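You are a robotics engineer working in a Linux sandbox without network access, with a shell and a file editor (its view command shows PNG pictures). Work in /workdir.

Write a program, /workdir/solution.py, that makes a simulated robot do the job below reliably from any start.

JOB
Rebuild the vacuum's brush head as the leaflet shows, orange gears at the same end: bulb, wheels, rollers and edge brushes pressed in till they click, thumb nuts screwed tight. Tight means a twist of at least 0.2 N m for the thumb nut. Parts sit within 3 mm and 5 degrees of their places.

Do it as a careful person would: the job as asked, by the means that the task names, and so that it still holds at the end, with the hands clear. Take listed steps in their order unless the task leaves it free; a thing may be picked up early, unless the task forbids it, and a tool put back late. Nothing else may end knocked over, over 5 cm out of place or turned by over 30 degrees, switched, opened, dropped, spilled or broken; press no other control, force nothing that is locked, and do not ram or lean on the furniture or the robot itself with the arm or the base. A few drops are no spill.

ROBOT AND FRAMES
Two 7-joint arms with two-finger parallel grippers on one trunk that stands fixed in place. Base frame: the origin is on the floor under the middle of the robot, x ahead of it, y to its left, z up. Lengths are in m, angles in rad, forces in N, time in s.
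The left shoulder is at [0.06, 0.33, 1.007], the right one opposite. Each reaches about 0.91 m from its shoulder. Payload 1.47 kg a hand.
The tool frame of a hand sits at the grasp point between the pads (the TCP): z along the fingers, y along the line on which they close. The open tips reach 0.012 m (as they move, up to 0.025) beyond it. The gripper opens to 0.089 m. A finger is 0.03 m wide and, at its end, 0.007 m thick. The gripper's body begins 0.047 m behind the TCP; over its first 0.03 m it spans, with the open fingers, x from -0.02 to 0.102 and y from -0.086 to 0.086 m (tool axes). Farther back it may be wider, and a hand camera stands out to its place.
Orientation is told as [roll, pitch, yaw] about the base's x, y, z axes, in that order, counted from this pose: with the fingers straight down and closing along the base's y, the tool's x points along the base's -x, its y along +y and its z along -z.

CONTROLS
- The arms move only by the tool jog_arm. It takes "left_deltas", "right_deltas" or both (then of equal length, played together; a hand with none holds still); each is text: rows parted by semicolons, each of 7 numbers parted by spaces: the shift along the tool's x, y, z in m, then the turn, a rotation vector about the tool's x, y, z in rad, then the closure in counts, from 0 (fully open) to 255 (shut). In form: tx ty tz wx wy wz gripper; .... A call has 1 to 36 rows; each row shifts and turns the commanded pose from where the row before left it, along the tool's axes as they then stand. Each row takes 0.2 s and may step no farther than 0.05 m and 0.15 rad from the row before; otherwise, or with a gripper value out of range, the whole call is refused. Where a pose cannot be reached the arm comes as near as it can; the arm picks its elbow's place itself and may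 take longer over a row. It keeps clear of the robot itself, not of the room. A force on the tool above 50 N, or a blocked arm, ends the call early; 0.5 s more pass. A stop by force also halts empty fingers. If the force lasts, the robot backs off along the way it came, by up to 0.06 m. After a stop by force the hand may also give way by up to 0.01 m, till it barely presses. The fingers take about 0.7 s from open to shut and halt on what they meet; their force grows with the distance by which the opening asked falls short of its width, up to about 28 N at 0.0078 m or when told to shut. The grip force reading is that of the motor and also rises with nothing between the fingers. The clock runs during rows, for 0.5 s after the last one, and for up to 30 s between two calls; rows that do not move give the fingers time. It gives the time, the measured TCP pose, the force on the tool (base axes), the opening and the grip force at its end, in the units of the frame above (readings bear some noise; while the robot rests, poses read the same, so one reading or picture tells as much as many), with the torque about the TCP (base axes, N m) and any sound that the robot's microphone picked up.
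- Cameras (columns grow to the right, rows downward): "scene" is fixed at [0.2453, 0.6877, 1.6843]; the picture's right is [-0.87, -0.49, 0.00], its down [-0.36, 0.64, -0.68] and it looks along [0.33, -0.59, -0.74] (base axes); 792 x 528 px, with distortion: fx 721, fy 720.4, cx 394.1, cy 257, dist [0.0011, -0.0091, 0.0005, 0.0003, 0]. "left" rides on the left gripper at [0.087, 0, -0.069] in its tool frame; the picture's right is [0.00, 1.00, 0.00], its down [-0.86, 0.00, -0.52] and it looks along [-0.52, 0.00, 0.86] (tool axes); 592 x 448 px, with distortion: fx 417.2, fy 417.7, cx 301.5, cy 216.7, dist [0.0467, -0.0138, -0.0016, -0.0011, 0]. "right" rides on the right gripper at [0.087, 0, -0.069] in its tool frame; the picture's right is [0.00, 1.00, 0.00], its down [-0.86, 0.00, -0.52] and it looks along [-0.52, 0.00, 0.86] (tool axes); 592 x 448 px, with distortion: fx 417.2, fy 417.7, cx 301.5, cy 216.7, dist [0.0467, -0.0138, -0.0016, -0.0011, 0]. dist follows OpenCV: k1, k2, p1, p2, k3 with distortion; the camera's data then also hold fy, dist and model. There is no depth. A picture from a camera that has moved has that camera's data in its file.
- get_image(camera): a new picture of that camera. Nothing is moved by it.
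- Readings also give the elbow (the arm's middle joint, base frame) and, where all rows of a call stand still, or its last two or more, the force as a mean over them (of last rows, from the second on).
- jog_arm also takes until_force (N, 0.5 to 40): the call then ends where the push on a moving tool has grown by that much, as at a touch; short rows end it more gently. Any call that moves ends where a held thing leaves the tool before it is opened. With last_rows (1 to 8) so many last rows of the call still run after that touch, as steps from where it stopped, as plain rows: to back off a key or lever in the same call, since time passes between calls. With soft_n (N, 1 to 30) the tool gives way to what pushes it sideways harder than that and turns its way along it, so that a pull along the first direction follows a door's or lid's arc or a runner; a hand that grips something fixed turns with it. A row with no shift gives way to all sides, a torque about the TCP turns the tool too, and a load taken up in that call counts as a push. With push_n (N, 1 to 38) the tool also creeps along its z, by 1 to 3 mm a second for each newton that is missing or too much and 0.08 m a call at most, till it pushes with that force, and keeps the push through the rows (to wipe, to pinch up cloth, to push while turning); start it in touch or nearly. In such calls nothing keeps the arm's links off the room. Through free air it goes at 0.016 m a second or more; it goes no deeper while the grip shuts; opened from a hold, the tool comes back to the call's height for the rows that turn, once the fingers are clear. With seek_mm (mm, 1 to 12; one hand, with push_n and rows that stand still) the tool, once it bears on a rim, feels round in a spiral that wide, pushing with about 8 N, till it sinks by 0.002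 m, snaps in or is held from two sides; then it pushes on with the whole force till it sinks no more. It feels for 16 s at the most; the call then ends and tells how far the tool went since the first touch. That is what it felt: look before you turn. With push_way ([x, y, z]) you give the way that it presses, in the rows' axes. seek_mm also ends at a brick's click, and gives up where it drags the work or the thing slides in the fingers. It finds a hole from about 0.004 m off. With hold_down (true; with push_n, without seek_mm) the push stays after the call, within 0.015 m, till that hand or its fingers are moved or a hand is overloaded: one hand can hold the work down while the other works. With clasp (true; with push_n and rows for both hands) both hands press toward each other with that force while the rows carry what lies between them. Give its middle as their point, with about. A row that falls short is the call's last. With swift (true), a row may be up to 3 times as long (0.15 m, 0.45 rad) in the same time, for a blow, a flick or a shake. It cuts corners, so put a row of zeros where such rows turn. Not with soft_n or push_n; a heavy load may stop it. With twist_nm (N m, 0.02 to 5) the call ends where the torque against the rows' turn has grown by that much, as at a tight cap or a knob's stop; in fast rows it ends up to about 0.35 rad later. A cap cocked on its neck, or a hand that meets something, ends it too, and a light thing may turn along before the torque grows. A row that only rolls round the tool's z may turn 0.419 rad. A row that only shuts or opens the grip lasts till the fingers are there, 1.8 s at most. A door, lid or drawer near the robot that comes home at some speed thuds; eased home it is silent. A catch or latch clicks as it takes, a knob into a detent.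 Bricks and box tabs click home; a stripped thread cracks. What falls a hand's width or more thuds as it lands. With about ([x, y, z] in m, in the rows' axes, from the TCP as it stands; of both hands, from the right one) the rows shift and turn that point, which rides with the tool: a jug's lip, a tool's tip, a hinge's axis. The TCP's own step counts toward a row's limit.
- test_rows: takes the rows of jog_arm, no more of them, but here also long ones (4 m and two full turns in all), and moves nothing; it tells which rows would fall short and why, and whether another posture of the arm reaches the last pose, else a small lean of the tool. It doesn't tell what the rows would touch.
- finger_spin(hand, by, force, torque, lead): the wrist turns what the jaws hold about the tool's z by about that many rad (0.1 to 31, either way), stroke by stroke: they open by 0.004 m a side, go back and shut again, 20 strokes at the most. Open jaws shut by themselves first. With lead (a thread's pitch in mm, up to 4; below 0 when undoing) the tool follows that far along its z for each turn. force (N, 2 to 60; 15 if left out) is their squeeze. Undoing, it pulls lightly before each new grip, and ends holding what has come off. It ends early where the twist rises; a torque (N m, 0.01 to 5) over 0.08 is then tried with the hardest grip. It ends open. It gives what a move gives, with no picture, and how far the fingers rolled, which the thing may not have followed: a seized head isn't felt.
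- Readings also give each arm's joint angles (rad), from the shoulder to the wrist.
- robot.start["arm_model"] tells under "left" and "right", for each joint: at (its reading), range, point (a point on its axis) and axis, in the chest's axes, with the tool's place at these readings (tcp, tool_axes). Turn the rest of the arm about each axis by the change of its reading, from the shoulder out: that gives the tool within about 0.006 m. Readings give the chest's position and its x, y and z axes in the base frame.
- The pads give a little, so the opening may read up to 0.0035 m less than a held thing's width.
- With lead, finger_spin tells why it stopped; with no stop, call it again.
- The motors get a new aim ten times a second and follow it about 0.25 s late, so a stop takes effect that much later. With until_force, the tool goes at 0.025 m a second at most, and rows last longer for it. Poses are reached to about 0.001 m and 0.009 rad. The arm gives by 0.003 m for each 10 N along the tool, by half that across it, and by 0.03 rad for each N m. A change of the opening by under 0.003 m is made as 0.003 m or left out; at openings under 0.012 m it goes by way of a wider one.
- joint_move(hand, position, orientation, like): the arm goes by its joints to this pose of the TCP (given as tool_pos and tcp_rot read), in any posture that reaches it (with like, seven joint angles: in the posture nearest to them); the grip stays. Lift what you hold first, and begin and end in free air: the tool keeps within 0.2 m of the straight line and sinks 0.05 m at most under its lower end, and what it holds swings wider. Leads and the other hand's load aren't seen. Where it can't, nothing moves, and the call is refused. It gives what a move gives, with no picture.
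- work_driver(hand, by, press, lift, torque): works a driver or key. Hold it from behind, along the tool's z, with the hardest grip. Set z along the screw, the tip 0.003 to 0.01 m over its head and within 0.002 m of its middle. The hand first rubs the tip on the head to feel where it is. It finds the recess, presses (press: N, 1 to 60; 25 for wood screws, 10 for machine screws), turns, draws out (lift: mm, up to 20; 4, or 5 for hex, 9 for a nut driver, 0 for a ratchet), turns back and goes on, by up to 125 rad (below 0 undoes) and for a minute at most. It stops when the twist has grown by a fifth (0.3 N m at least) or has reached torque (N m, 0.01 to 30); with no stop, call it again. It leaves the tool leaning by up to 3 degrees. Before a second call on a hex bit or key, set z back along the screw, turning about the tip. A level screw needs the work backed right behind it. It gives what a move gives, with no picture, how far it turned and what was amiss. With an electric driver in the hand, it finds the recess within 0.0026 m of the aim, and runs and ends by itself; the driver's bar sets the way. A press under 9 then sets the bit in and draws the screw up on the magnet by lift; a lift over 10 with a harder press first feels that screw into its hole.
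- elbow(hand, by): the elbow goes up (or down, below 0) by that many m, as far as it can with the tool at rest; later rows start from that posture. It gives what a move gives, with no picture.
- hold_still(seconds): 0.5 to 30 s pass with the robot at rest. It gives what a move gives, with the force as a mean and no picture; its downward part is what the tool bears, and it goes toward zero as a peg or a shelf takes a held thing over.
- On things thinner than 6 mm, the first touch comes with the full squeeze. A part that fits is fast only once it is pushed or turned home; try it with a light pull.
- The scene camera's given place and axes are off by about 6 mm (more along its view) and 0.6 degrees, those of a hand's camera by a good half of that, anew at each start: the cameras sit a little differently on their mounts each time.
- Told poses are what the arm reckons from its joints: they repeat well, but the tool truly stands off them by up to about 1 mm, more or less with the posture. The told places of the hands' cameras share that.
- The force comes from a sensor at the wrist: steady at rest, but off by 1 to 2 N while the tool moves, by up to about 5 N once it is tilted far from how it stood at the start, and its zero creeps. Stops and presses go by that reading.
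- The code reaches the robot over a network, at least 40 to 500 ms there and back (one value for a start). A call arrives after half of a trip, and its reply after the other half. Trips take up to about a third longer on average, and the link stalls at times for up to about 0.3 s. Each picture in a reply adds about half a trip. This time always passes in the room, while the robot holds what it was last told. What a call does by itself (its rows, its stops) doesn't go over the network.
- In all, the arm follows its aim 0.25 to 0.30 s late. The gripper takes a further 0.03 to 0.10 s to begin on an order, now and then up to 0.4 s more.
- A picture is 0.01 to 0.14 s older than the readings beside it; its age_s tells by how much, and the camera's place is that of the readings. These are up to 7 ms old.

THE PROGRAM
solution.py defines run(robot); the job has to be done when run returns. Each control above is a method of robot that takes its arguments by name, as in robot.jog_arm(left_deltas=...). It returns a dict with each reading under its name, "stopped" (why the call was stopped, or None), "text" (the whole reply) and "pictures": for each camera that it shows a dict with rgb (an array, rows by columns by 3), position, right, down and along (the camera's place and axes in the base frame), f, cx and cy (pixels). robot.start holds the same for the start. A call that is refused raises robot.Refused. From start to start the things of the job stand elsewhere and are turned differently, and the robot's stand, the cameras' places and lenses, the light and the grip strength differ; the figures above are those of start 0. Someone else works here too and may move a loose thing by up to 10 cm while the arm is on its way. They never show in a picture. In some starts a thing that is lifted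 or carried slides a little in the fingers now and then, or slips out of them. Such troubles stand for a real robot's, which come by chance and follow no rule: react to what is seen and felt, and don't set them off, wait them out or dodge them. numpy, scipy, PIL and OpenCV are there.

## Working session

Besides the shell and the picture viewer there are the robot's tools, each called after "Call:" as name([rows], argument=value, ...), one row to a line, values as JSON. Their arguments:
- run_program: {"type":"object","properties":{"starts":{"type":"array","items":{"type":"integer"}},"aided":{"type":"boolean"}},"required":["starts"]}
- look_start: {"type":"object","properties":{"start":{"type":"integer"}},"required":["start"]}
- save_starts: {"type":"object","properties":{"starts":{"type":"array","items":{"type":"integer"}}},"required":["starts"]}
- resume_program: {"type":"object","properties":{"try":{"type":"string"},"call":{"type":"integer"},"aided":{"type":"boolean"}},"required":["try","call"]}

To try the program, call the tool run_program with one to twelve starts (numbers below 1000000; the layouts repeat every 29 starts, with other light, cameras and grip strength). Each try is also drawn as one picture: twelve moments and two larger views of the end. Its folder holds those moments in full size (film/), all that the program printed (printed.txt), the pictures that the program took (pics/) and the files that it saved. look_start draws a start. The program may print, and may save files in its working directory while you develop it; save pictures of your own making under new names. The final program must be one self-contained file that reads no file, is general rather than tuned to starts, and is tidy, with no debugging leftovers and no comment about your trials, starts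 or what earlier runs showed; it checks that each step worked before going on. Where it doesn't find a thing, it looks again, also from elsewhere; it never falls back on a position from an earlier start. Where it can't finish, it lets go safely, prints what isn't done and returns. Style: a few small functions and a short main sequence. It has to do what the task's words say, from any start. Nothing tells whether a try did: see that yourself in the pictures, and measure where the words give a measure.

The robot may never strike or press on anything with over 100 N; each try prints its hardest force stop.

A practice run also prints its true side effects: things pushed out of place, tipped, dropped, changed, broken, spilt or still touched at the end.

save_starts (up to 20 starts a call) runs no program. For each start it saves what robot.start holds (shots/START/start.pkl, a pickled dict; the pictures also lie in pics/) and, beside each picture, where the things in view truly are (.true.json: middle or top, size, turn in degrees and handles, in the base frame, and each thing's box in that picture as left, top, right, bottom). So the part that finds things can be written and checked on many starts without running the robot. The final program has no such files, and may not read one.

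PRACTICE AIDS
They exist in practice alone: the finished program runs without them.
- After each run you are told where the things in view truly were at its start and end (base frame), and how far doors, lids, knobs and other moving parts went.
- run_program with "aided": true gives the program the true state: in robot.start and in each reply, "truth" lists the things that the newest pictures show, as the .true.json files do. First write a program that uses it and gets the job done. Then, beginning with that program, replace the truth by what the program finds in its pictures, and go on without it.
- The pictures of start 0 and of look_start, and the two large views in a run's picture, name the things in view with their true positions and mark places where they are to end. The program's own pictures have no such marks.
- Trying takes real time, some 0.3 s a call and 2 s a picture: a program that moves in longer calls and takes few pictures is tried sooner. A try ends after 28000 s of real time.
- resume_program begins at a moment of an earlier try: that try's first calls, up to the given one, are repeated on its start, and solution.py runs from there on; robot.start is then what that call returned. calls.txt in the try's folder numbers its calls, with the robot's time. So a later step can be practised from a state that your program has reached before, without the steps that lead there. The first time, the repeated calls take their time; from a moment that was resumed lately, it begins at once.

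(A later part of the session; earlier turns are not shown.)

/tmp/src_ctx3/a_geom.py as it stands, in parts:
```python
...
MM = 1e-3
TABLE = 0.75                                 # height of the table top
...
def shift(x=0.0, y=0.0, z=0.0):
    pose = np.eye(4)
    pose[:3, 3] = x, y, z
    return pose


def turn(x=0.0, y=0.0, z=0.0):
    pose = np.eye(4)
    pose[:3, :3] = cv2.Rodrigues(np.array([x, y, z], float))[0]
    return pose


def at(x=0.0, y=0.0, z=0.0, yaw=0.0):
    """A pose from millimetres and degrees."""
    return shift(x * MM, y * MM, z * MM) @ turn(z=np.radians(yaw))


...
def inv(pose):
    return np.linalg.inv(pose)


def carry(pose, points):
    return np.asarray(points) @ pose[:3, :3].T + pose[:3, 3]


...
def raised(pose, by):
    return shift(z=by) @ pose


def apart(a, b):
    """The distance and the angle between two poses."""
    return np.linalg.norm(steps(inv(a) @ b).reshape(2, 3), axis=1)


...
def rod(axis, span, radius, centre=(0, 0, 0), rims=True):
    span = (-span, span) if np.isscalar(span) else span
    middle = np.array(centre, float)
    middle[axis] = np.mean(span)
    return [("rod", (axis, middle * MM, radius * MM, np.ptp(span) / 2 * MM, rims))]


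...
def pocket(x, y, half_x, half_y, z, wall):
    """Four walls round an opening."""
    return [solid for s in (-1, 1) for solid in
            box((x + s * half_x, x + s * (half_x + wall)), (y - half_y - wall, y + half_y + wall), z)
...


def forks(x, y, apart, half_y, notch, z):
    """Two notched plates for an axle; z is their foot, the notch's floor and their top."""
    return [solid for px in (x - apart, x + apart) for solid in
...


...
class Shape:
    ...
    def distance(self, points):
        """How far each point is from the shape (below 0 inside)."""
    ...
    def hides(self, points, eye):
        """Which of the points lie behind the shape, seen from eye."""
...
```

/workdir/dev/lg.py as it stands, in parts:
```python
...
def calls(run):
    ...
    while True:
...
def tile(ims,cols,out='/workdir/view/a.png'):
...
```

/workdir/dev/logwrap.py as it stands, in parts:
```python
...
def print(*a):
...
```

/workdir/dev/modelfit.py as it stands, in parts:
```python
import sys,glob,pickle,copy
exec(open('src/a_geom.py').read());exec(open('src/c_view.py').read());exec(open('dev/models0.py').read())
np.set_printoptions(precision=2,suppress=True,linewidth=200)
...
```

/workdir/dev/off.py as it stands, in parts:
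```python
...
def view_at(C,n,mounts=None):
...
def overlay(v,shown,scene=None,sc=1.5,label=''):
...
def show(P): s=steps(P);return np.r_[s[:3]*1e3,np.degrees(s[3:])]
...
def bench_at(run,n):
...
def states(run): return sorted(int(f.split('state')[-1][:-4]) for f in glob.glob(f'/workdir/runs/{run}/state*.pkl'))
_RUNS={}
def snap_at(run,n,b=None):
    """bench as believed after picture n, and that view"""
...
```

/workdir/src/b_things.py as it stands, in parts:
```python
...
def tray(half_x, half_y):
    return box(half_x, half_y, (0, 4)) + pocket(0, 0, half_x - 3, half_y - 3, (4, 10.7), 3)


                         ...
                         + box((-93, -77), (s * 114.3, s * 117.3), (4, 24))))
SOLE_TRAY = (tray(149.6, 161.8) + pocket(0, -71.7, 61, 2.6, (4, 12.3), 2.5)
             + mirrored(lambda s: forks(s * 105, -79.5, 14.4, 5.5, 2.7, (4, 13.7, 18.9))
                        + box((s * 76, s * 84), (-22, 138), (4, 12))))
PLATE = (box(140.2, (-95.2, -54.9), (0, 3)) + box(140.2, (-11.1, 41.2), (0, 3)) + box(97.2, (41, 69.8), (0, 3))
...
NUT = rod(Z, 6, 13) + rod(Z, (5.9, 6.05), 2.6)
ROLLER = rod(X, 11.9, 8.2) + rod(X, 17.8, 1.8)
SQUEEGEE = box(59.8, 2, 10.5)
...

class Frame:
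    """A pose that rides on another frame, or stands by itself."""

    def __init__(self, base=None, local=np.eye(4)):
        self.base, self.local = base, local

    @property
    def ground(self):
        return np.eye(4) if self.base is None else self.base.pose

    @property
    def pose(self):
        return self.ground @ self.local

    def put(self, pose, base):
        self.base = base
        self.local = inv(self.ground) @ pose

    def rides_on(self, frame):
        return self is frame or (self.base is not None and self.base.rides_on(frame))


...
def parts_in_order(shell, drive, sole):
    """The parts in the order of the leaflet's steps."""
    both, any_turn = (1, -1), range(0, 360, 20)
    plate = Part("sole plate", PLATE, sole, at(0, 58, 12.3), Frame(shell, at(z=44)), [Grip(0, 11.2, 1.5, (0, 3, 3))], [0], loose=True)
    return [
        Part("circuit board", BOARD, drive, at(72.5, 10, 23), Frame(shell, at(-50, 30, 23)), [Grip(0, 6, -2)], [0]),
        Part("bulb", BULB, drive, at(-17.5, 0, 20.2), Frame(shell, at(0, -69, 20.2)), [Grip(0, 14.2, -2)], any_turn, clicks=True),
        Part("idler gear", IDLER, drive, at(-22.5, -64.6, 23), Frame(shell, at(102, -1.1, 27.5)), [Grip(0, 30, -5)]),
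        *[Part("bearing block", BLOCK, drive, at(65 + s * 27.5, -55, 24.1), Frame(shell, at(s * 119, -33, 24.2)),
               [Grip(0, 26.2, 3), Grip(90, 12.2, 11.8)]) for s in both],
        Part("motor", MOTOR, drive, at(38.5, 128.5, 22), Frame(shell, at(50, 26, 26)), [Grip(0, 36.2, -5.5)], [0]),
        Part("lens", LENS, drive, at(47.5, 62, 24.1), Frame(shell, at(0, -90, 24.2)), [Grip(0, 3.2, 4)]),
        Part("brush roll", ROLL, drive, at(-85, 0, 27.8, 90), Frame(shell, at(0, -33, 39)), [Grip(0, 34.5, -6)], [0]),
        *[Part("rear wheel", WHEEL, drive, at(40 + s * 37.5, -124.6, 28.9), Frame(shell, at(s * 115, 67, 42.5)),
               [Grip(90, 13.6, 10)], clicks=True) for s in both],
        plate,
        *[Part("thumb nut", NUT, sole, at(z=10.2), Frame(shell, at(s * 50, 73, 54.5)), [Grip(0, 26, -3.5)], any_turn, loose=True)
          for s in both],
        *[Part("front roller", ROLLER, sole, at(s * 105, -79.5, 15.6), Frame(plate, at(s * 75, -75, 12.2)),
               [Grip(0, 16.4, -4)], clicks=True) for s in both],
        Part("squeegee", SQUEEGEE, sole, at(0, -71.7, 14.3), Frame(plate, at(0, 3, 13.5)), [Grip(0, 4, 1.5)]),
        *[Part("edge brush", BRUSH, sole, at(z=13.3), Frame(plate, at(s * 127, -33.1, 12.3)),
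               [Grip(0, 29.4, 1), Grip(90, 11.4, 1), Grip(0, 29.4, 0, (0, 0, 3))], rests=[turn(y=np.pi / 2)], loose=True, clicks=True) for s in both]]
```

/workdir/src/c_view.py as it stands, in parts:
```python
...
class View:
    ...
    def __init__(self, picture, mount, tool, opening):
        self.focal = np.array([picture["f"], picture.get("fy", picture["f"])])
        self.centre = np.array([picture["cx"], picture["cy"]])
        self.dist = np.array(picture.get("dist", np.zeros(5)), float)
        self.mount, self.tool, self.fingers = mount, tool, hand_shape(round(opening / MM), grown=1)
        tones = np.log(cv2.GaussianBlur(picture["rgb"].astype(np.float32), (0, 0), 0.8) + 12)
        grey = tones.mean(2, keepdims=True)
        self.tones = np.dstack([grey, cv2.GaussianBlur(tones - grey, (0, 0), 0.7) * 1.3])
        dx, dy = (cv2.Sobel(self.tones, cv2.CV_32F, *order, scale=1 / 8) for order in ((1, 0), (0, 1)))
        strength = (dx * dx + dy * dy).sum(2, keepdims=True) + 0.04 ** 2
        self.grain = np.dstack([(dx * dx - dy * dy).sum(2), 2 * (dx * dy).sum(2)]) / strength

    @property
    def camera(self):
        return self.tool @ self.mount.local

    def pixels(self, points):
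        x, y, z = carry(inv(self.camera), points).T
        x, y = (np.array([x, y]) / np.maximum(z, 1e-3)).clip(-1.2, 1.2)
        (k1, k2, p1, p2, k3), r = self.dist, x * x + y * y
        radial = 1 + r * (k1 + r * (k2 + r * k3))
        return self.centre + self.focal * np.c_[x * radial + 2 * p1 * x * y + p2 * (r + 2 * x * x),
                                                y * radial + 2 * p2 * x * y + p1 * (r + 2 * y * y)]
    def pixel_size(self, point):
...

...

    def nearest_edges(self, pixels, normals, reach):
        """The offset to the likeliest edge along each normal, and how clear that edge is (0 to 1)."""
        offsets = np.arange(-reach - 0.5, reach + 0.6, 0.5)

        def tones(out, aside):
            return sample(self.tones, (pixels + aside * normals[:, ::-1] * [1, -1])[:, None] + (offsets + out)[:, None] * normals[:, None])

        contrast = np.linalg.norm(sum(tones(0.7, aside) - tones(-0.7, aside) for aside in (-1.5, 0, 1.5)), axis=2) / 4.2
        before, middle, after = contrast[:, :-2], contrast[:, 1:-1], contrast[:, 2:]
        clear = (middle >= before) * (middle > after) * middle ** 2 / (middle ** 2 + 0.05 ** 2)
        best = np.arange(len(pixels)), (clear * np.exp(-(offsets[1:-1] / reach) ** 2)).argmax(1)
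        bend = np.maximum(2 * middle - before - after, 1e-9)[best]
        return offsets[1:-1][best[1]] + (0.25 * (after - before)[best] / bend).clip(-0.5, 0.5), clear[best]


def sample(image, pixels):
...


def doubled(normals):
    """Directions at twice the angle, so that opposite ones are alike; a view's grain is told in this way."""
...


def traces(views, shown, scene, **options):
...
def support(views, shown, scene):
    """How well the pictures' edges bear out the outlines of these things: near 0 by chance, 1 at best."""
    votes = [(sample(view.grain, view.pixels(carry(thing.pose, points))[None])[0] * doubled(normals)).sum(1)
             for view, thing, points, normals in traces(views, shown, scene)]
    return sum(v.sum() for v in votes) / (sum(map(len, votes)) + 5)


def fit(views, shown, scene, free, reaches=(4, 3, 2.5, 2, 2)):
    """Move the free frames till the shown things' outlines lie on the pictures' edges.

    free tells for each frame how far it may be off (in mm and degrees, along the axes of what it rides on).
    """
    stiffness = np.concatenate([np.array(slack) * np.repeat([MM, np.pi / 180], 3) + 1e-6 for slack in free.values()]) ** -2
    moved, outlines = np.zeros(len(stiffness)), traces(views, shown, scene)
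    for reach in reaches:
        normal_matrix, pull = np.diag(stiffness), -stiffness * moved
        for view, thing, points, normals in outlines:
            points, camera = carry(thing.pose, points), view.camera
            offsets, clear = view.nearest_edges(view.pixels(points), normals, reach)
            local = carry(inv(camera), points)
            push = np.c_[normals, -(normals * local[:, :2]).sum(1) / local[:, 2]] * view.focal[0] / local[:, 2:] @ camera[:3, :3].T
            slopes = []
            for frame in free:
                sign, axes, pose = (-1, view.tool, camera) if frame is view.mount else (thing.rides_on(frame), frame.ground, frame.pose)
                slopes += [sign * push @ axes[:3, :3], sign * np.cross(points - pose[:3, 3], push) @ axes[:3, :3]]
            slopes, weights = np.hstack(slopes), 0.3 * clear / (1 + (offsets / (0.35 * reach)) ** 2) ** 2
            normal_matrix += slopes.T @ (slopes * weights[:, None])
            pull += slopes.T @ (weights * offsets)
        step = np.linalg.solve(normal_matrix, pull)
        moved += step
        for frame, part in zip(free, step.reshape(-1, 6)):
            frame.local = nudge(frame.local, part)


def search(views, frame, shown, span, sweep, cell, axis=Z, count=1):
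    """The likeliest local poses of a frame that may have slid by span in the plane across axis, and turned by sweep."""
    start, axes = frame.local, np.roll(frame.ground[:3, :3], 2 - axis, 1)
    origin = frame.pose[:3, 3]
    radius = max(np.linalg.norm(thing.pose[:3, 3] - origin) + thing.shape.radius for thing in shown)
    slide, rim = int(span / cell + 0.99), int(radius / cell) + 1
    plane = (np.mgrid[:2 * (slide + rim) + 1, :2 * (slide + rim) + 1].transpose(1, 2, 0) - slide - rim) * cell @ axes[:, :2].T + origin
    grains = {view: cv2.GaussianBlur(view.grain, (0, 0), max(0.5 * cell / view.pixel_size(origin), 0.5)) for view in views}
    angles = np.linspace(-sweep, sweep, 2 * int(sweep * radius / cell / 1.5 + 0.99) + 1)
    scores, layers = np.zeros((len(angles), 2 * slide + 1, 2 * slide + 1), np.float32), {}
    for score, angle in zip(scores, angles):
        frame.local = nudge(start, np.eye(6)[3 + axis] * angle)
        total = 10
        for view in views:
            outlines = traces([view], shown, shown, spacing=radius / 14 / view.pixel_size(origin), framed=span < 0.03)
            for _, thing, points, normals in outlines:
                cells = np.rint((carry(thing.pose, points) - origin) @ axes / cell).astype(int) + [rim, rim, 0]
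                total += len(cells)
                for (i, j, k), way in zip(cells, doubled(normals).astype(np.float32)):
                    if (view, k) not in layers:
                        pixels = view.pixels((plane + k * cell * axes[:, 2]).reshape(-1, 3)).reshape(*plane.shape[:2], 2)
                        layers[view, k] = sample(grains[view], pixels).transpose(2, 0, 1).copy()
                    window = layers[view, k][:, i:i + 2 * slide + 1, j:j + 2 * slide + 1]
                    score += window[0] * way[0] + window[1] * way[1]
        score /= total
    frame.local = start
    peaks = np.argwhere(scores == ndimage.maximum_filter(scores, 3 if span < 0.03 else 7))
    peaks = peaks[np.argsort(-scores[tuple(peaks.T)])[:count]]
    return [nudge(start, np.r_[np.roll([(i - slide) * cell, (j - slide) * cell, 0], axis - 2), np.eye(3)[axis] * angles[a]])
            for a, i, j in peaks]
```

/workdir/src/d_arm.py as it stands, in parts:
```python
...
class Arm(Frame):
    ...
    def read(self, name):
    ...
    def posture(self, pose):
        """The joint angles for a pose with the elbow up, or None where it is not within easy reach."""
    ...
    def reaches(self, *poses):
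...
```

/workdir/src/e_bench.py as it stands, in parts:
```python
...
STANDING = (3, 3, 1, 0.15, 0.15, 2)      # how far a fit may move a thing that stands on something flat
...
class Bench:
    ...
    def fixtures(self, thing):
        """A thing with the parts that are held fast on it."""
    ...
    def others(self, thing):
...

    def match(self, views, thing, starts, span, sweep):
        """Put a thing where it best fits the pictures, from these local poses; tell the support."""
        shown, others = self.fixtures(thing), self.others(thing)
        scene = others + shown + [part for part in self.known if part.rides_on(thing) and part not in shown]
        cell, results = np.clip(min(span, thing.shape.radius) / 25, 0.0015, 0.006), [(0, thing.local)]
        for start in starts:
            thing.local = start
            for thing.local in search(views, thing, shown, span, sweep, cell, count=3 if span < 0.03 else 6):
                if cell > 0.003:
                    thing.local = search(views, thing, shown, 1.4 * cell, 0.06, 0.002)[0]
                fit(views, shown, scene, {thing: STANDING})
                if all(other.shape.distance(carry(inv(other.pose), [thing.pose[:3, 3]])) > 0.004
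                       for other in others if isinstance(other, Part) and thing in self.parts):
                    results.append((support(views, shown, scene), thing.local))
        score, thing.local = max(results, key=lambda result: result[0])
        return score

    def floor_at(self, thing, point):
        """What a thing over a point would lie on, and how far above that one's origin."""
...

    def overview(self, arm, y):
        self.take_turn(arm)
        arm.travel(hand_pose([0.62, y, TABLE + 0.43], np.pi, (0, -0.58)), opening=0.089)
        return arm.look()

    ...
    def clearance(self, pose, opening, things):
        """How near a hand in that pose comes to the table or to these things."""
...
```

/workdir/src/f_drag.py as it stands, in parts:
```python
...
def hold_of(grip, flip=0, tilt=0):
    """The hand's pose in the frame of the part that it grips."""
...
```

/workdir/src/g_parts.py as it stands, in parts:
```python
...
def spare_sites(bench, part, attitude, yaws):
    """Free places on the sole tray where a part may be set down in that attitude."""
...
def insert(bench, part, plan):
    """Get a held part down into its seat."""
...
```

View /workdir/view/a.png

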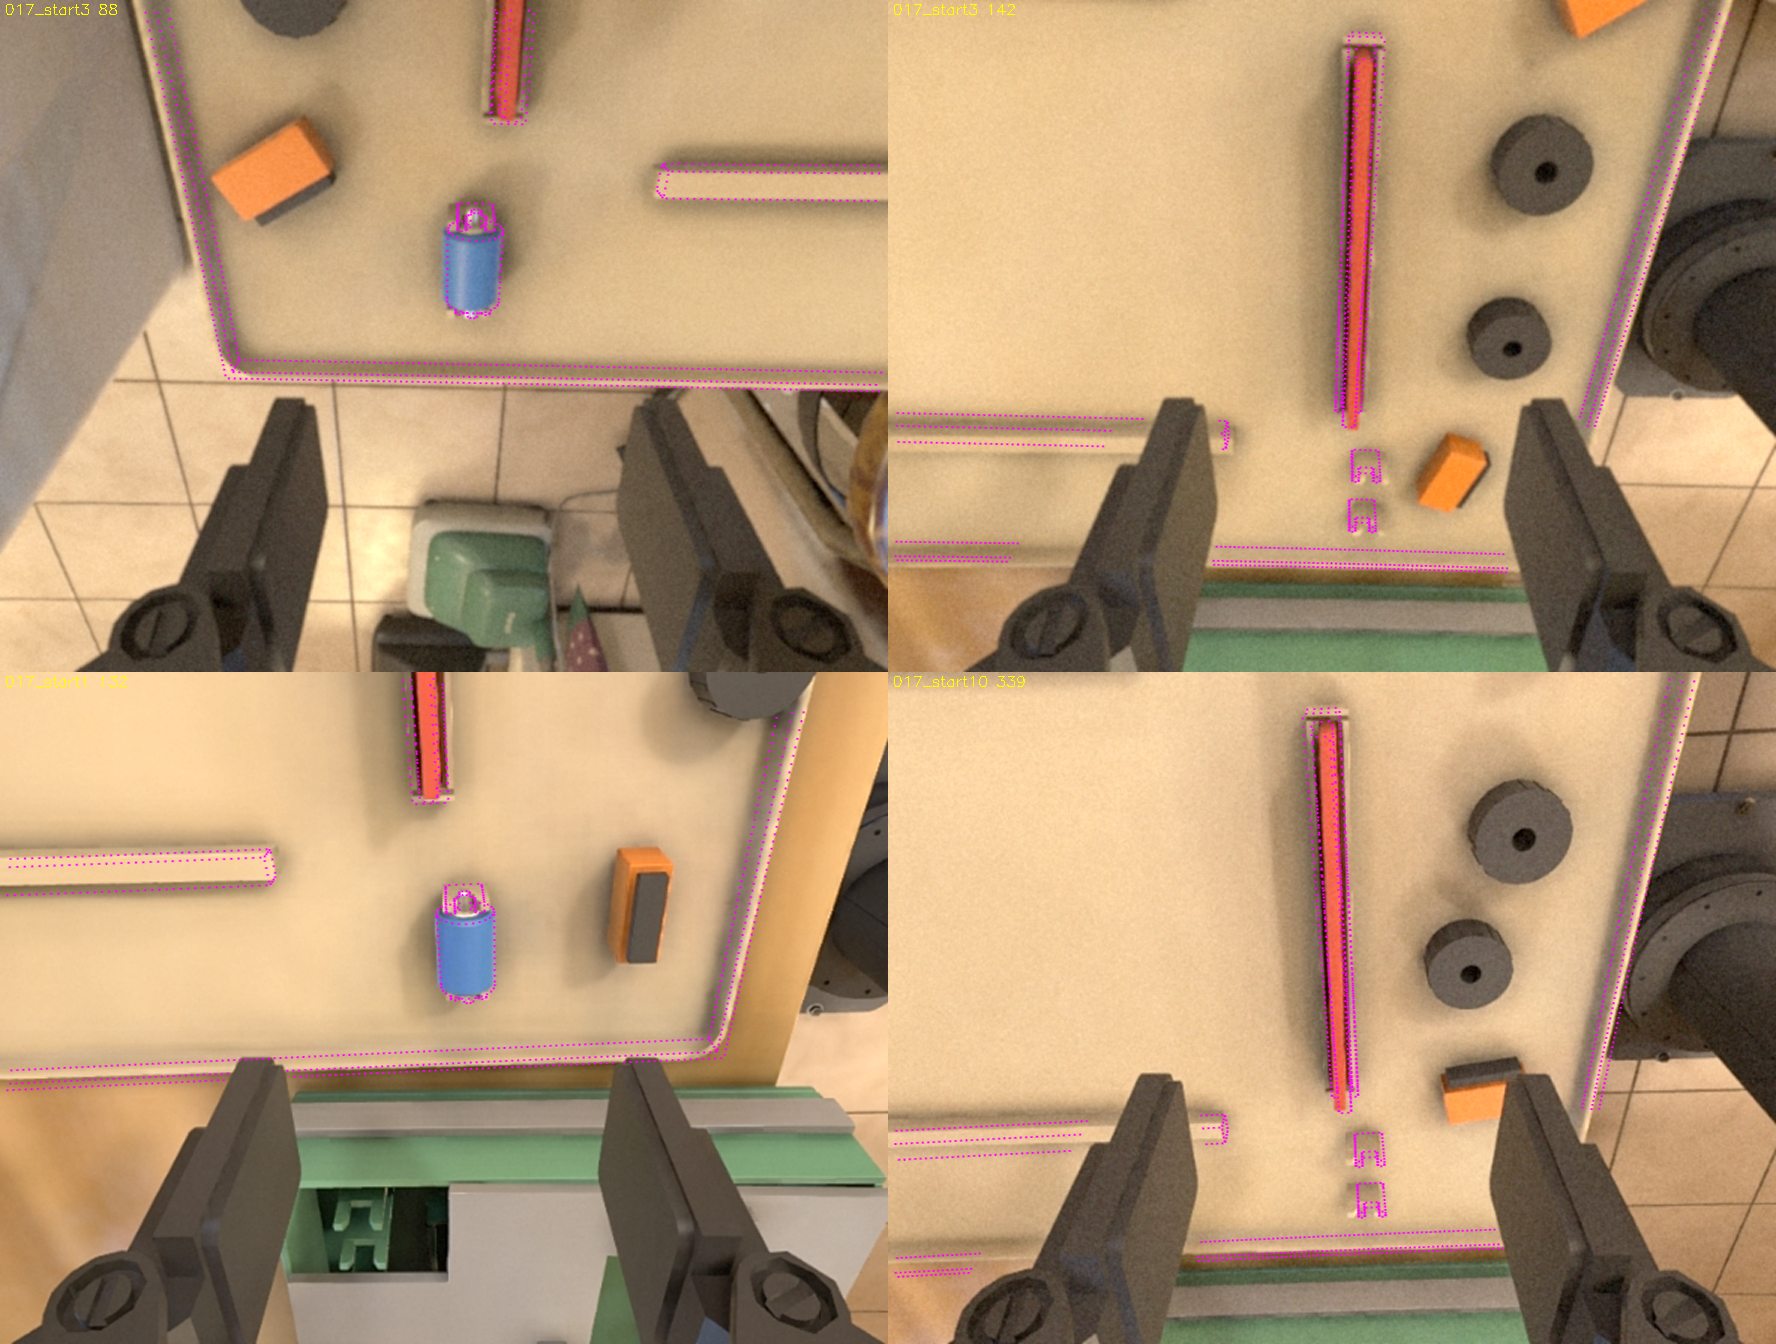

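```bash
cd /workdir && grep -n "nut\|brush\|pic" runs/017_start0/trace.txt | sed -n 14,40p | cut -c1-120; python3 dev/lg.py 3 1 017_start0:8,35,39
```

```text
59:  #33 pic left  real 220
88:    match thumb nut span 0.250 -> 0.80 [-26.6, -171.4, 9.0, -0.0, -0.0, 0.0]
89:    match thumb nut span 0.015 -> 0.80 [-26.2, -114.4, 10.0, -0.0, -0.0, 0.0]
90:    match thumb nut span 0.250 -> 0.80 [-26.6, -171.4, 9.0, -0.0, -0.0, 0.0]
91:    match thumb nut span 0.015 -> 0.05 [-11.2, -96.0, 10.0, -0.0, 0.0, 0.0]
92:    match thumb nut span 0.250 -> 0.38 [-0.6, -65.2, 10.2, -0.0, -0.0, 0.0]
93:    match thumb nut span 0.015 -> 0.37 [-0.4, -66.9, 10.2, -0.0, 0.0, 0.0]
97:  #37 pic right  real 366
98:    match thumb nut span 0.250 -> 0.79 [-22.8, -171.1, 9.0, -0.0, 0.0, -0.0]
99:    match thumb nut span 0.015 -> 0.00 [-7.2, -95.9, 10.0, -0.0, 0.0, 0.0]
101:  #39 pic right  real 373
102:    match thumb nut span 0.250 -> 0.79 [-29.3, -172.1, 9.0, -0.0, -0.0, 0.0]
103:    match thumb nut span 0.015 -> 0.00 [-29.3, -172.1, 9.0, -0.0, -0.0, 0.0]
105:  #41 pic right  real 379
106:    match thumb nut span 0.250 -> 0.36 [-0.0, -66.0, 10.2, -0.0, 0.0, 0.0]
107:    match thumb nut span 0.015 -> 0.39 [-1.8, -70.6, 10.2, 0.0, -0.0, -0.0]
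110:  #44 pic left  real 396
111:    match thumb nut span 0.250 -> 0.37 [-96.3, 224.2, 10.2, -0.0, 0.0, -0.0]
112:    match thumb nut span 0.015 -> 0.37 [923.5, 54.7, 6.0, 0.0, 0.0, -0.0]
114:  #46 pic left  real 402
115:    match thumb nut span 0.250 -> 0.00 [0.0, 0.0, 10.2, -0.0, -0.0, 0.0]
116:    match thumb nut span 0.015 -> 0.07 [9.9, 1.6, 10.0, -0.0, -0.0, 0.0]
118:  #48 pic left  real 409
119:    match thumb nut span 0.250 -> 0.32 [466.5, 283.7, 6.0, -0.0, -0.0, 0.0]
120:    match thumb nut span 0.015 -> 0.35 [467.8, 283.9, 6.0, -0.0, -0.0, 0.0]
121:Stopped: the thumb nut is nowhere to be seen. Not done: fit the circuit board, fit the bulb, fit the idler gear, fit
```

```bash
cd /workdir && cat > /tmp/t15.py <<'E'
exec(open('/workdir/dev/off.py').read())
b=bench_at('017_start10',397);p=b.parts[-1];print(show(p.local),p.base.name,show(b.trays[1].local))
for q in b.parts[11:]: print(q.name,getattr(q.base,'name',None),show(q.local))
R=b.arms[1]
for grip in p.grips:
  for tilt in 70,-35,90,-90,-70:
    hold=hold_of(grip,0,tilt);out=[]
    for yaw in p.turns:
        hand=p.pose@at(yaw=yaw)@hold
        if hand[2,2]<-0.4: out.append((yaw,R.posture(hand) is not None,R.reaches(raised(hand,0.1)),[round(b.clearance(hand,grip.width*MM+2*m,b.others(p))*1e3,1) for m in(0.008,0.004,0.0025)]))
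    print(tuple(grip),tilt,out)
print([show(s.local) for s in spare_sites(b,p,turn(),[0])])
b,v=snap_at('017_start10',358);tile([overlay(v,b.known,b.known,1.2)]+[overlay(snap_at('017_start10',124)[1],[],[],1.2)],2)
E
python3 /tmp/t15.py
```

```text
[-118.81  -27.82   13.48   -0.     -0.     -0.14] shell [ 629.79 -388.45    0.94   -0.1    -0.16  -93.06]
thumb nut sole tray [  36.54 -125.61    9.99   -0.     -0.     -0.  ]
thumb nut sole tray [  -5.02 -118.34   10.     -0.     -0.      0.  ]
front roller sole plate [ 74.88 -75.08  12.2   -0.    -0.04  -0.68]
front roller sole plate [-75.12 -74.62  12.19   0.    -0.25  -0.16]
squeegee sole plate [   0.01    2.97   13.5     0.2     0.05 -179.92]
edge brush sole plate [127.5  -33.12  12.33   1.66  -0.36 179.91]
edge brush shell [-118.81  -27.82   13.48   -0.     -0.     -0.14]
(0, 29.4, 1, (0, 0, 0)) 70 []
(0, 29.4, 1, (0, 0, 0)) -35 [(0, False, False, [np.float64(-4.9), np.float64(-5.0), np.float64(-5.7)]), (180, True, True, [np.float64(-23.3), np.float64(-23.3), np.float64(-23.3)])]
(0, 29.4, 1, (0, 0, 0)) 90 []
(0, 29.4, 1, (0, 0, 0)) -90 []
(0, 29.4, 1, (0, 0, 0)) -70 []
(90, 11.4, 1, (0, 0, 0)) 70 []
(90, 11.4, 1, (0, 0, 0)) -35 [(0, True, True, [np.float64(-7.6), np.float64(-8.3), np.float64(-8.0)]), (180, False, False, [np.float64(-22.7), np.float64(-22.7), np.float64(-22.7)])]
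(90, 11.4, 1, (0, 0, 0)) 90 []
(90, 11.4, 1, (0, 0, 0)) -90 []
(90, 11.4, 1, (0, 0, 0)) -70 []
(0, 29.4, 0, (0, 0, 3)) 70 []
(0, 29.4, 0, (0, 0, 3)) -35 [(0, False, False, [np.float64(-6.3), np.float64(-5.5), np.float64(-5.3)]), (180, True, True, [np.float64(-21.8), np.float64(-21.8), np.float64(-21.8)])]
(0, 29.4, 0, (0, 0, 3)) 90 []
(0, 29.4, 0, (0, 0, 3)) -90 []
(0, 29.4, 0, (0, 0, 3)) -70 []
[array([-35. , -15. ,  13.3,   0. ,   0. ,   0. ]), array([ 35. , -15. ,  13.3,   0. ,   0. ,   0. ])]
```

View /workdir/view/a.png

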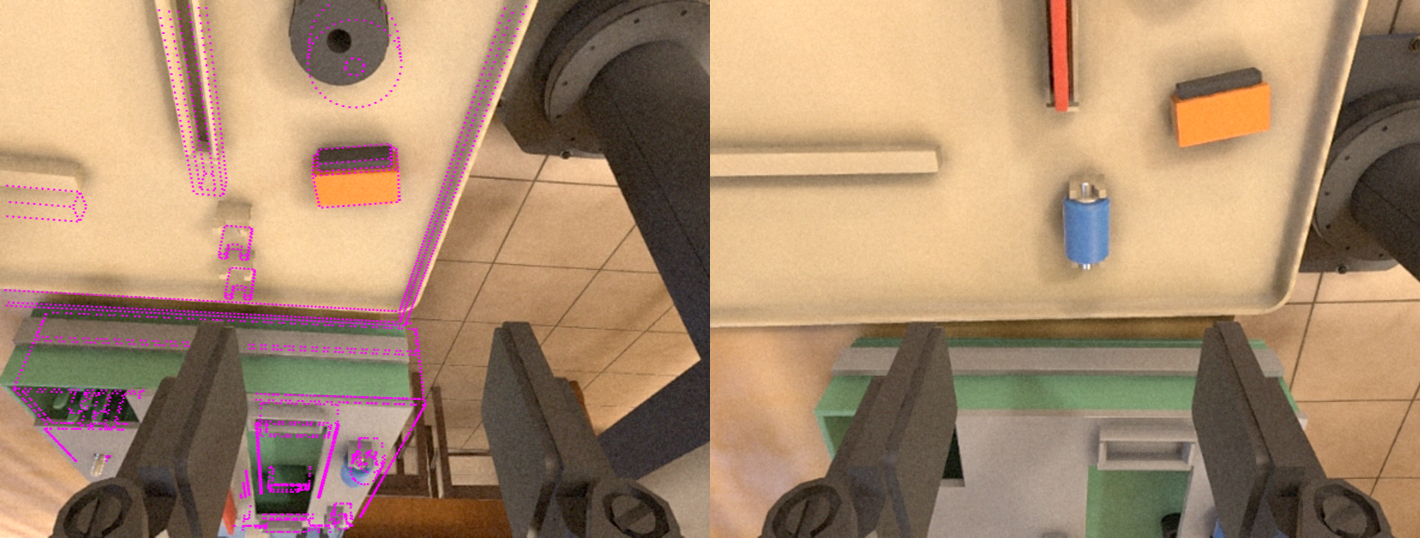

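```bash
cd /workdir && python3 - <<'E'
import cv2,glob,sys,numpy as np
sys.path.insert(0,'dev')
from lg import *
ims=[]
for s in list(range(0,32)):
    f=glob.glob(f'shots/{s}/pics/*scene.png')
    im=cv2.imread(f[0])[60:528,60:700];im=cv2.resize(im,None,fx=0.36,fy=0.36,interpolation=cv2.INTER_AREA);cv2.putText(im,str(s),(4,14),0,0.5,(0,255,255),1);ims.append(im)
tile(ims,8)
E
```

```text
(no output)
```

View /workdir/view/a.png

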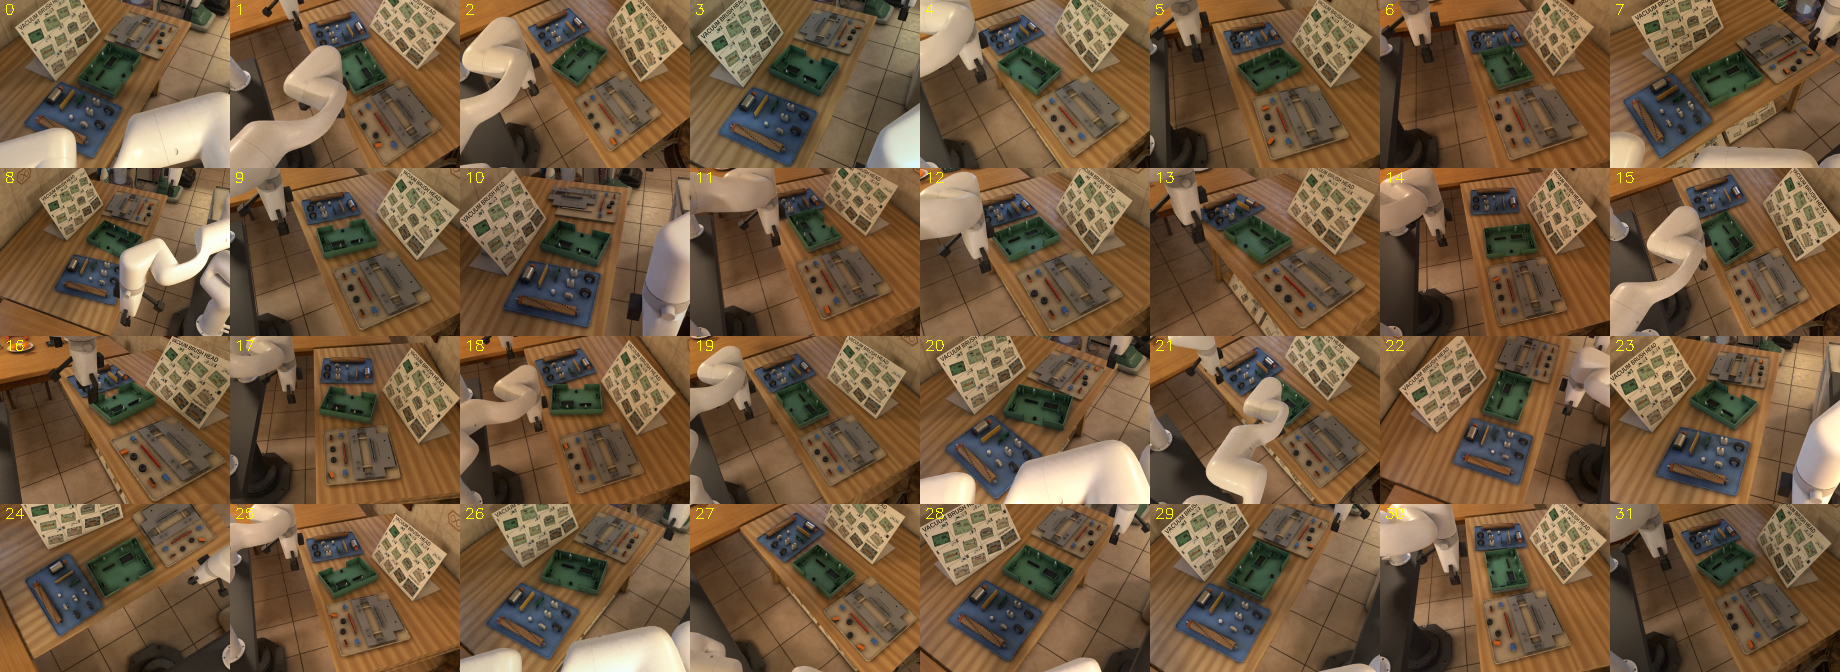

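```bash
cd /workdir && cat > /tmp/t16.py <<'E'
exec(open('/workdir/dev/off.py').read())
from collections import defaultdict
def masks(b,v):
    U,Vv=np.meshgrid(np.arange(0,592,3),np.arange(0,448,3));uv=np.c_[U.ravel(),Vv.ravel()].astype(np.float64)
    K=np.array([[v.focal[0],0,v.centre[0]],[0,v.focal[1],v.centre[1]],[0,0,1]]);xy=cv2.undistortPoints(uv[:,None],K,v.dist)[:,0]
    d=np.c_[xy,np.ones(len(xy))]@v.camera[:3,:3].T;eye=v.camera[:3,3];t=np.where(d[:,2]<-0.05,(TABLE-eye[2])/np.minimum(d[:,2],-0.05),2);P=eye+d*t[:,None]
    free=~v.fingers.hides(carry(inv(v.tool),P),carry(inv(v.tool),eye));out={}
    order=sorted([t for t in b.known],key=lambda t:(t not in b.parts,t is b.plate,-t.pose[2,3]))
    for t in order:
        m=t.shape.hides(carry(inv(t.pose),P),carry(inv(t.pose),eye))&free;free&=~m
        m=cv2.erode(m.reshape(U.shape).astype(np.uint8),np.ones((3,3)))>0
        if m.sum()>15: out[t]=(Vv[m],U[m])
    return out
def chroma(v):
    L=np.log(cv2.GaussianBlur(v.rgb.astype(np.float32),(0,0),1.0)+12);return np.dstack([L[...,0]-L[...,1],L[...,2]-L[...,1],L.mean(2)])
D=defaultdict(lambda:defaultdict(list))
def add(run,b,v,cam):
    c=chroma(v)
    for t,ix in masks(b,v).items(): D[t.name][run[4:]+cam[0]].append(c[ix][np.random.randint(0,len(ix[0]),150)])
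for run in '017_start1','017_start3','017_start10':
    b=None;S=dict(calls(f'/workdir/runs/{run}/snaps.pkl'))
    for n in [n for n in S if n>30 and not(run=='017_start10' and 140<n<336)][::2]:
        b,v=snap_at(run,n,b);add(run,b,v,_RUNS[run][0][n][1]['camera'])
for run in '013_start0','013_start1','013_start2','013_start4':
    C=calls(f'/workdir/runs/{run}/log.pkl')
    for n in states(run)[:11]:
        b=bench_at(run,n);m=next(i for i in range(n+1,len(C)) if C[i][0]=='get_image');v=view_at(C,m,{a.side:a.mount for a in b.arms});add(run,b,v,C[m][1]['camera'])
pickle.dump({k:dict(v) for k,v in D.items()},open('/tmp/chroma.pkl','wb'))
for name,d in D.items():
    allp=np.vstack([np.vstack(x) for x in d.values()])
    print('%-14s'%name,'q15/50/85 rg',np.percentile(allp[:,0],[15,50,85]),'bg',np.percentile(allp[:,1],[15,50,85]),'L',np.percentile(allp[:,2],[15,50,85]))
    print('      ',' '.join('%s(%.2f %.2f)'%(k[5:],*np.median(np.vstack(x),0)[:2]) for k,x in d.items()))
E
python3 /tmp/t16.py
```

```text
shell          q15/50/85 rg [-0.31 -0.22  0.01] bg [-0.39 -0.3  -0.15] L [3.63 4.03 4.36]
       1l(-0.17 -0.25) 1r(-0.25 -0.33) 3l(-0.25 -0.28) 3r(-0.23 -0.36) 10l(-0.25 -0.16) 10r(-0.20 -0.35) 0l(-0.17 -0.21) 2l(-0.17 -0.23) 4l(-0.24 -0.21)
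rear wheel     q15/50/85 rg [-0.06  0.03  0.1 ] bg [-0.09  0.05  0.13] L [3.59 3.87 4.17]
       1l(0.04 0.02) 1r(-0.10 0.12) 3l(0.06 -0.01) 10l(0.05 0.09) 0l(0.03 0.06) 2l(0.04 0.06) 4l(-0.02 0.07)
bearing block  q15/50/85 rg [-0.02  0.09  0.14] bg [-0.22 -0.13  0.  ] L [4.37 4.7  5.06]
       1l(0.11 -0.13) 1r(0.14 -0.21) 3l(0.11 -0.17) 3r(0.13 -0.21) 0l(0.08 -0.11) 2l(0.10 -0.11) 4l(0.03 -0.08)
idler gear     q15/50/85 rg [0.01 0.11 0.16] bg [-0.26 -0.14  0.01] L [4.4  4.76 4.98]
       1l(0.13 -0.18) 3l(0.13 -0.25) 10l(0.12 -0.06) 0l(0.08 -0.10) 2l(0.09 -0.08) 4l(0.05 -0.09)
drive tray     q15/50/85 rg [-0.16 -0.12 -0.08] bg [0.1  0.17 0.22] L [4.22 4.52 4.71]
       1l(-0.12 0.17) 1r(-0.11 0.14) 3l(-0.14 0.16) 3r(-0.10 0.08) 10l(-0.14 0.23) 10r(-0.09 0.14) 0l(-0.12 0.18) 2l(-0.11 0.19) 4l(-0.15 0.19)
front roller   q15/50/85 rg [-0.39 -0.28  0.12] bg [-0.1   0.32  0.42] L [4.1  4.39 4.63]
       1r(-0.34 0.36) 1l(-0.34 0.38) 3r(-0.32 0.31) 3l(-0.36 0.37) 10r(0.03 0.10) 0r(-0.19 0.29) 2r(-0.03 0.15) 4r(-0.25 0.35)
squeegee       q15/50/85 rg [0.24 0.94 1.01] bg [-0.41 -0.28 -0.19] L [3.55 4.05 4.35]
       1r(0.91 -0.25) 1l(0.98 -0.24) 3r(0.95 -0.33) 3l(0.96 -0.27) 10r(0.98 -0.30) 0r(0.96 -0.29) 2r(0.99 -0.32) 4r(0.89 -0.19)
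thumb nut      q15/50/85 rg [0.1  0.14 0.2 ] bg [-0.24 -0.16 -0.1 ] L [3.39 3.89 4.29]
       1r(0.12 -0.14) 3r(0.14 -0.18) 10r(0.16 -0.16) 0r(0.24 -0.18)
edge brush     q15/50/85 rg [0.09 0.5  0.67] bg [-0.9  -0.49 -0.1 ] L [3.63 3.95 4.45]
       1r(0.51 -0.49) 1l(0.62 -0.68) 3r(0.58 -0.63) 3l(0.61 -0.71) 10r(0.21 -0.36)
sole tray      q15/50/85 rg [0.18 0.2  0.22] bg [-0.34 -0.31 -0.28] L [4.43 4.77 4.89]
       1r(0.19 -0.30) 3r(0.20 -0.33) 10r(0.21 -0.31) 0r(0.23 -0.31) 2r(0.23 -0.30) 4r(0.20 -0.28)
sole plate     q15/50/85 rg [0.08 0.1  0.13] bg [-0.15 -0.1  -0.06] L [4.4  4.63 4.75]
       1r(0.09 -0.08) 1l(0.09 -0.07) 3r(0.10 -0.11) 3l(0.09 -0.08) 10r(0.13 -0.11) 0r(0.16 -0.17) 2r(0.16 -0.17) 4r(0.13 -0.13)
lens           q15/50/85 rg [0.08 0.29 0.35] bg [-0.99 -0.61 -0.18] L [4.15 4.5  4.69]
       1l(0.28 -0.54) 0l(0.28 -0.53) 2l(0.34 -0.84) 4l(0.28 -0.64)
motor          q15/50/85 rg [0.05 0.16 0.34] bg [-0.28 -0.21  0.03] L [3.95 4.46 4.79]
       3r(0.59 -0.46) 3l(0.15 -0.12) 0l(0.15 -0.19) 1l(0.14 -0.20) 2l(0.17 -0.22) 4l(0.12 -0.21)
brush roll     q15/50/85 rg [0.2  0.33 0.36] bg [-0.47 -0.41 -0.24] L [4.09 4.44 4.63]
       10l(0.35 -0.38) 0l(0.33 -0.42) 1l(0.34 -0.43) 2l(0.34 -0.40) 4l(0.30 -0.40)
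circuit board  q15/50/85 rg [-0.53 -0.24  0.02] bg [-0.44 -0.23 -0.02] L [3.45 3.82 4.11]
       10l(-0.51 -0.24) 0l(-0.03 -0.13) 1l(-0.39 -0.39) 2l(-0.48 -0.43) 4l(-0.12 -0.16)
bulb           q15/50/85 rg [-0.07  0.06  0.13] bg [-0.11 -0.01  0.12] L [4.36 4.86 5.14]
       10l(0.12 -0.05) 0l(0.01 0.07) 1l(0.04 0.01) 2l(0.04 0.04) 4l(0.03 -0.03)
```

```bash
cd /workdir && cp -r src /tmp/src_ctx5a && python3 - <<'E'
def sub(p,*pairs):
    s=open(p).read()
    for a,b in pairs:
        assert s.count(a)==1,(p,a,s.count(a)); s=s.replace(a,b)
    open(p,'w').write(s)
sub('src/b_things.py',
("(tray(149.6, 161.8) + pocket(0, -71.7, 61, 2.6, (4, 12.3), 2.5)","(tray(152.5, 165) + pocket(0, -72, 61.2, 2.7, (4, 12.2), 2.4)"),
("forks(s * 105, -79.5, 14.4, 5.5, 2.7, (4, 13.7, 18.9))","forks(s * 105, -80, 14.3, 6, 2.8, (4, 13.7, 18.9))"),
("(-22, 138), (4, 12))))","(-25, 141), (4, 12))))"),
("(4, 10.7), 3)","(4, 11.3), 3)"),
("at(s * 105, -79.5, 15.6)","at(s * 105, -80, 15.8)"),("at(0, -71.7, 14.3)","at(0, -72, 14.3)"),
("rod(X, 17.8, 1.8)","rod(X, 17.8, 1.8, rims=False)"),
('''

class Frame:''','''
# Each thing's main colour, as the logarithms of red and of blue over green.
HUES = {"shell": (-0.23, -0.28), "drive tray": (-0.12, 0.17), "sole tray": (0.21, -0.31), "circuit board": (-0.42, -0.33),
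        "bulb": (0.06, -0.05), "idler gear": (0.1, -0.14), "bearing block": (0.1, -0.14), "motor": (0.15, -0.2),
        "lens": (0.3, -0.7), "brush roll": (0.36, -0.44), "rear wheel": (0.06, -0.03), "sole plate": (0.11, -0.11),
        "thumb nut": (0.14, -0.16), "front roller": (-0.33, 0.33), "squeegee": (0.94, -0.28), "edge brush": (0.6, -0.68)}


class Frame:'''))
sub('src/c_view.py',
('''/ strength
''','''/ strength
        self.hues, self.gates = (tones - tones[..., 1:2])[..., ::2], {}

    def gate(self, thing):
        """Where the picture has a thing's colour, or is right next to it (0 to 1)."""
        if thing.name not in self.gates:
            hue = np.float32(HUES[thing.name])
            off = np.linalg.norm(self.hues - hue, axis=2) / (0.13 + 0.2 * np.linalg.norm(hue))
            fringe = 2 + int((0.004 if thing.name == "edge brush" else 0.001) / self.pixel_size(thing.pose[:3, 3]))
            self.gates[thing.name] = cv2.dilate((2 - off).clip(0, 1), np.ones((2 * fringe + 1,) * 2))
        return self.gates[thing.name]
'''),
("    def nearest_edges(self, pixels, normals, reach):","    def nearest_edges(self, thing, pixels, normals, reach):"),
("        best = np.arange(len(pixels))","        clear *= sample(self.gate(thing), pixels[:, None] + offsets[1:-1, None] * normals[:, None])\n        best = np.arange(len(pixels))"),
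("view.nearest_edges(view.pixels(points)","view.nearest_edges(thing, view.pixels(points)"),
('''    votes = [(sample(view.grain, view.pixels(carry(thing.pose, points))[None])[0] * doubled(normals)).sum(1)
             for view, thing, points, normals in traces(views, shown, scene)]
''','''    votes = []
    for view, thing, points, normals in traces(views, shown, scene):
        pixels = view.pixels(carry(thing.pose, points))[None]
        votes += list((sample(view.grain, pixels)[0] * doubled(normals)).sum(1) * sample(view.gate(thing), pixels)[0])
'''),
("sum(v.sum() for v in votes) / (sum(map(len, votes)) + 5)","sum(votes) / (len(votes) + 5)"),
('''    grains = {view: cv2.GaussianBlur(view.grain, (0, 0), max(0.5 * cell / view.pixel_size(origin), 0.5)) for view in views}
''','''    grains = {(view, thing): cv2.GaussianBlur(view.grain * view.gate(thing)[..., None], (0, 0), max(0.5 * cell / view.pixel_size(origin), 0.5))
              for view in views for thing in shown}
'''),
("if (view, k) not in layers","if (view, thing, k) not in layers"),("layers[view, k] = sample(grains[view], pixels)","layers[view, thing, k] = sample(grains[view, thing], pixels)"),("layers[view, k][:,","layers[view, thing, k][:,"))
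s=open('src/e_bench.py').read()
a=s.index("    def match(");b=s.index("    def overview(")
s=s[:a]+'''    def floor_at(self, part):
        """What a loose part would lie on where it is, and how far above that one's origin."""
        floors = [(tray, 0.0123 if part is self.plate else 0.004) for tray in self.trays] + [(self.shell, 0.0042), (self.plate, 0.003)]
        return [(self.table, 0), *[(base, height) for base, height in floors if base is not part and base in self.known
                                   and (np.abs(inv(base.pose) @ part.pose)[:2, 3] < base.shape.skin.max(0)[:2]).all()]][-1]

    def bed(self, view, part):
        """Move a loose part along the line of sight till it lies on what is under it."""
        for _ in range(3):
            base, height = self.floor_at(part)
            sight = (part.pose - view.camera)[:3, 3]
            over = carry(inv(base.pose) @ part.pose, part.shape.skin)[:, 2].min() - height
            part.put(shift(*sight * -over / sight[2]) @ part.pose, base)

    def match(self, view, thing, starts, span, sweep):
        """Put a thing where it best fits a picture, near one of these poses; tell the support."""
        shown, others, base = self.fixtures(thing), self.others(thing), thing.base
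        scene = others + shown + [part for part in self.known if part.rides_on(thing) and part not in shown]
        cell, results = np.clip(min(span, thing.shape.radius) / 25, 0.0015, 0.006), [(0, thing.pose, base)]
        for start in starts:
            thing.put(start, base)
            for local in search([view], thing, shown, span, sweep, cell, count=3 if span < 0.03 else 6):
                thing.base, thing.local = base, local
                if thing.loose:
                    self.bed(view, thing)
                if span > 0.03:
                    thing.local = search([view], thing, shown, 1.4 * cell, min(sweep, 0.06), 0.0015)[0]
                fit([view], shown, scene, {thing: STANDING if thing.loose or thing not in self.parts else HELD_FAST})
                if all(other.shape.distance(carry(inv(other.pose), [thing.pose[:3, 3]])) > 0.004
                       for other in others if other.name == thing.name):
                    results.append((support([view], shown, scene), thing.pose, thing.base))
        score, pose, base = max(results, key=lambda result: result[0])
        thing.put(pose, base)
        return score

    def spot(self, view, thing, point, span):
        """Search one picture round a point for a thing, lying or standing in any turn; tell whether it is there."""
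        pose, base = thing.pose, thing.base
        rests = [shift(*point[:2], point[2] - carry(rest, thing.shape.skin)[:, 2].min()) @ rest for rest in thing.rests]
        if self.match(view, thing, rests, span, 0 if thing.name == "thumb nut" else np.pi) > thing.sure:
            thing.put(min((thing.pose @ at(yaw=yaw) for yaw in thing.turns), key=lambda turned: apart(turned, pose)[1]), thing.base)
            return True
        thing.put(pose, base)
        return False

'''+s[b:]
open('src/e_bench.py','w').write(s)
E
cat /tmp/t8.py; grep -n "match(" src/*.py dev/tr.py
```

```text
exec(open('/workdir/dev/off.py').read())
for run in sorted(glob.glob('/workdir/runs/007*')):
    C=calls(run+'/log.pkl')
    class R: start=C[0][2]
    b=Bench(R());P=[n for n in range(1,len(C)) if C[n][0]=='get_image'][:4]
    V=[view_at(C,n) for n in P];out=[];t0=time.time()
    T=[t for v in V for t in v.truth]
    for th,vs in [(b.shell,V[1::2]),(b.trays[0],V[:1]),(b.trays[1],V[2:3])]+[(p,V[2:3]) for p in b.parts if p.loose]:
        for v in vs:
            s=b.spot(v,th,[.68,v.camera[1,3],TABLE],.25)
            t=min([t for t in T if th.name in t['name']],key=lambda t:np.linalg.norm(t['centre'][:2]-th.pose[:2,3]),default=None)
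            out.append('%s %.2f(%s)'%(th.name.split()[-1],s,'%.0f'%(1e3*np.linalg.norm(t['centre'][:2]-th.pose[:2,3])) if t else '?'))
        b.known+=b.fixtures(th)
    print(run[-7:],' '.join(out),round(time.time()-t0))
src/e_bench.py:68:    def match(self, view, thing, starts, span, sweep):
src/e_bench.py:93:        if self.match(view, thing, rests, span, 0 if thing.name == "thumb nut" else np.pi) > thing.sure:
src/e_bench.py:117:        if (self.match([view], thing, [levelled(before, 0)], 0.012, 0.06) > 0.35
src/e_bench.py:118:                or self.match([view], thing, [levelled(before, 0)], 0.13, np.pi) > thing.sure):
src/e_bench.py:175:            return self.match([view], shell, [levelled(shell.local, 0)], 0.018, 0.06)
```

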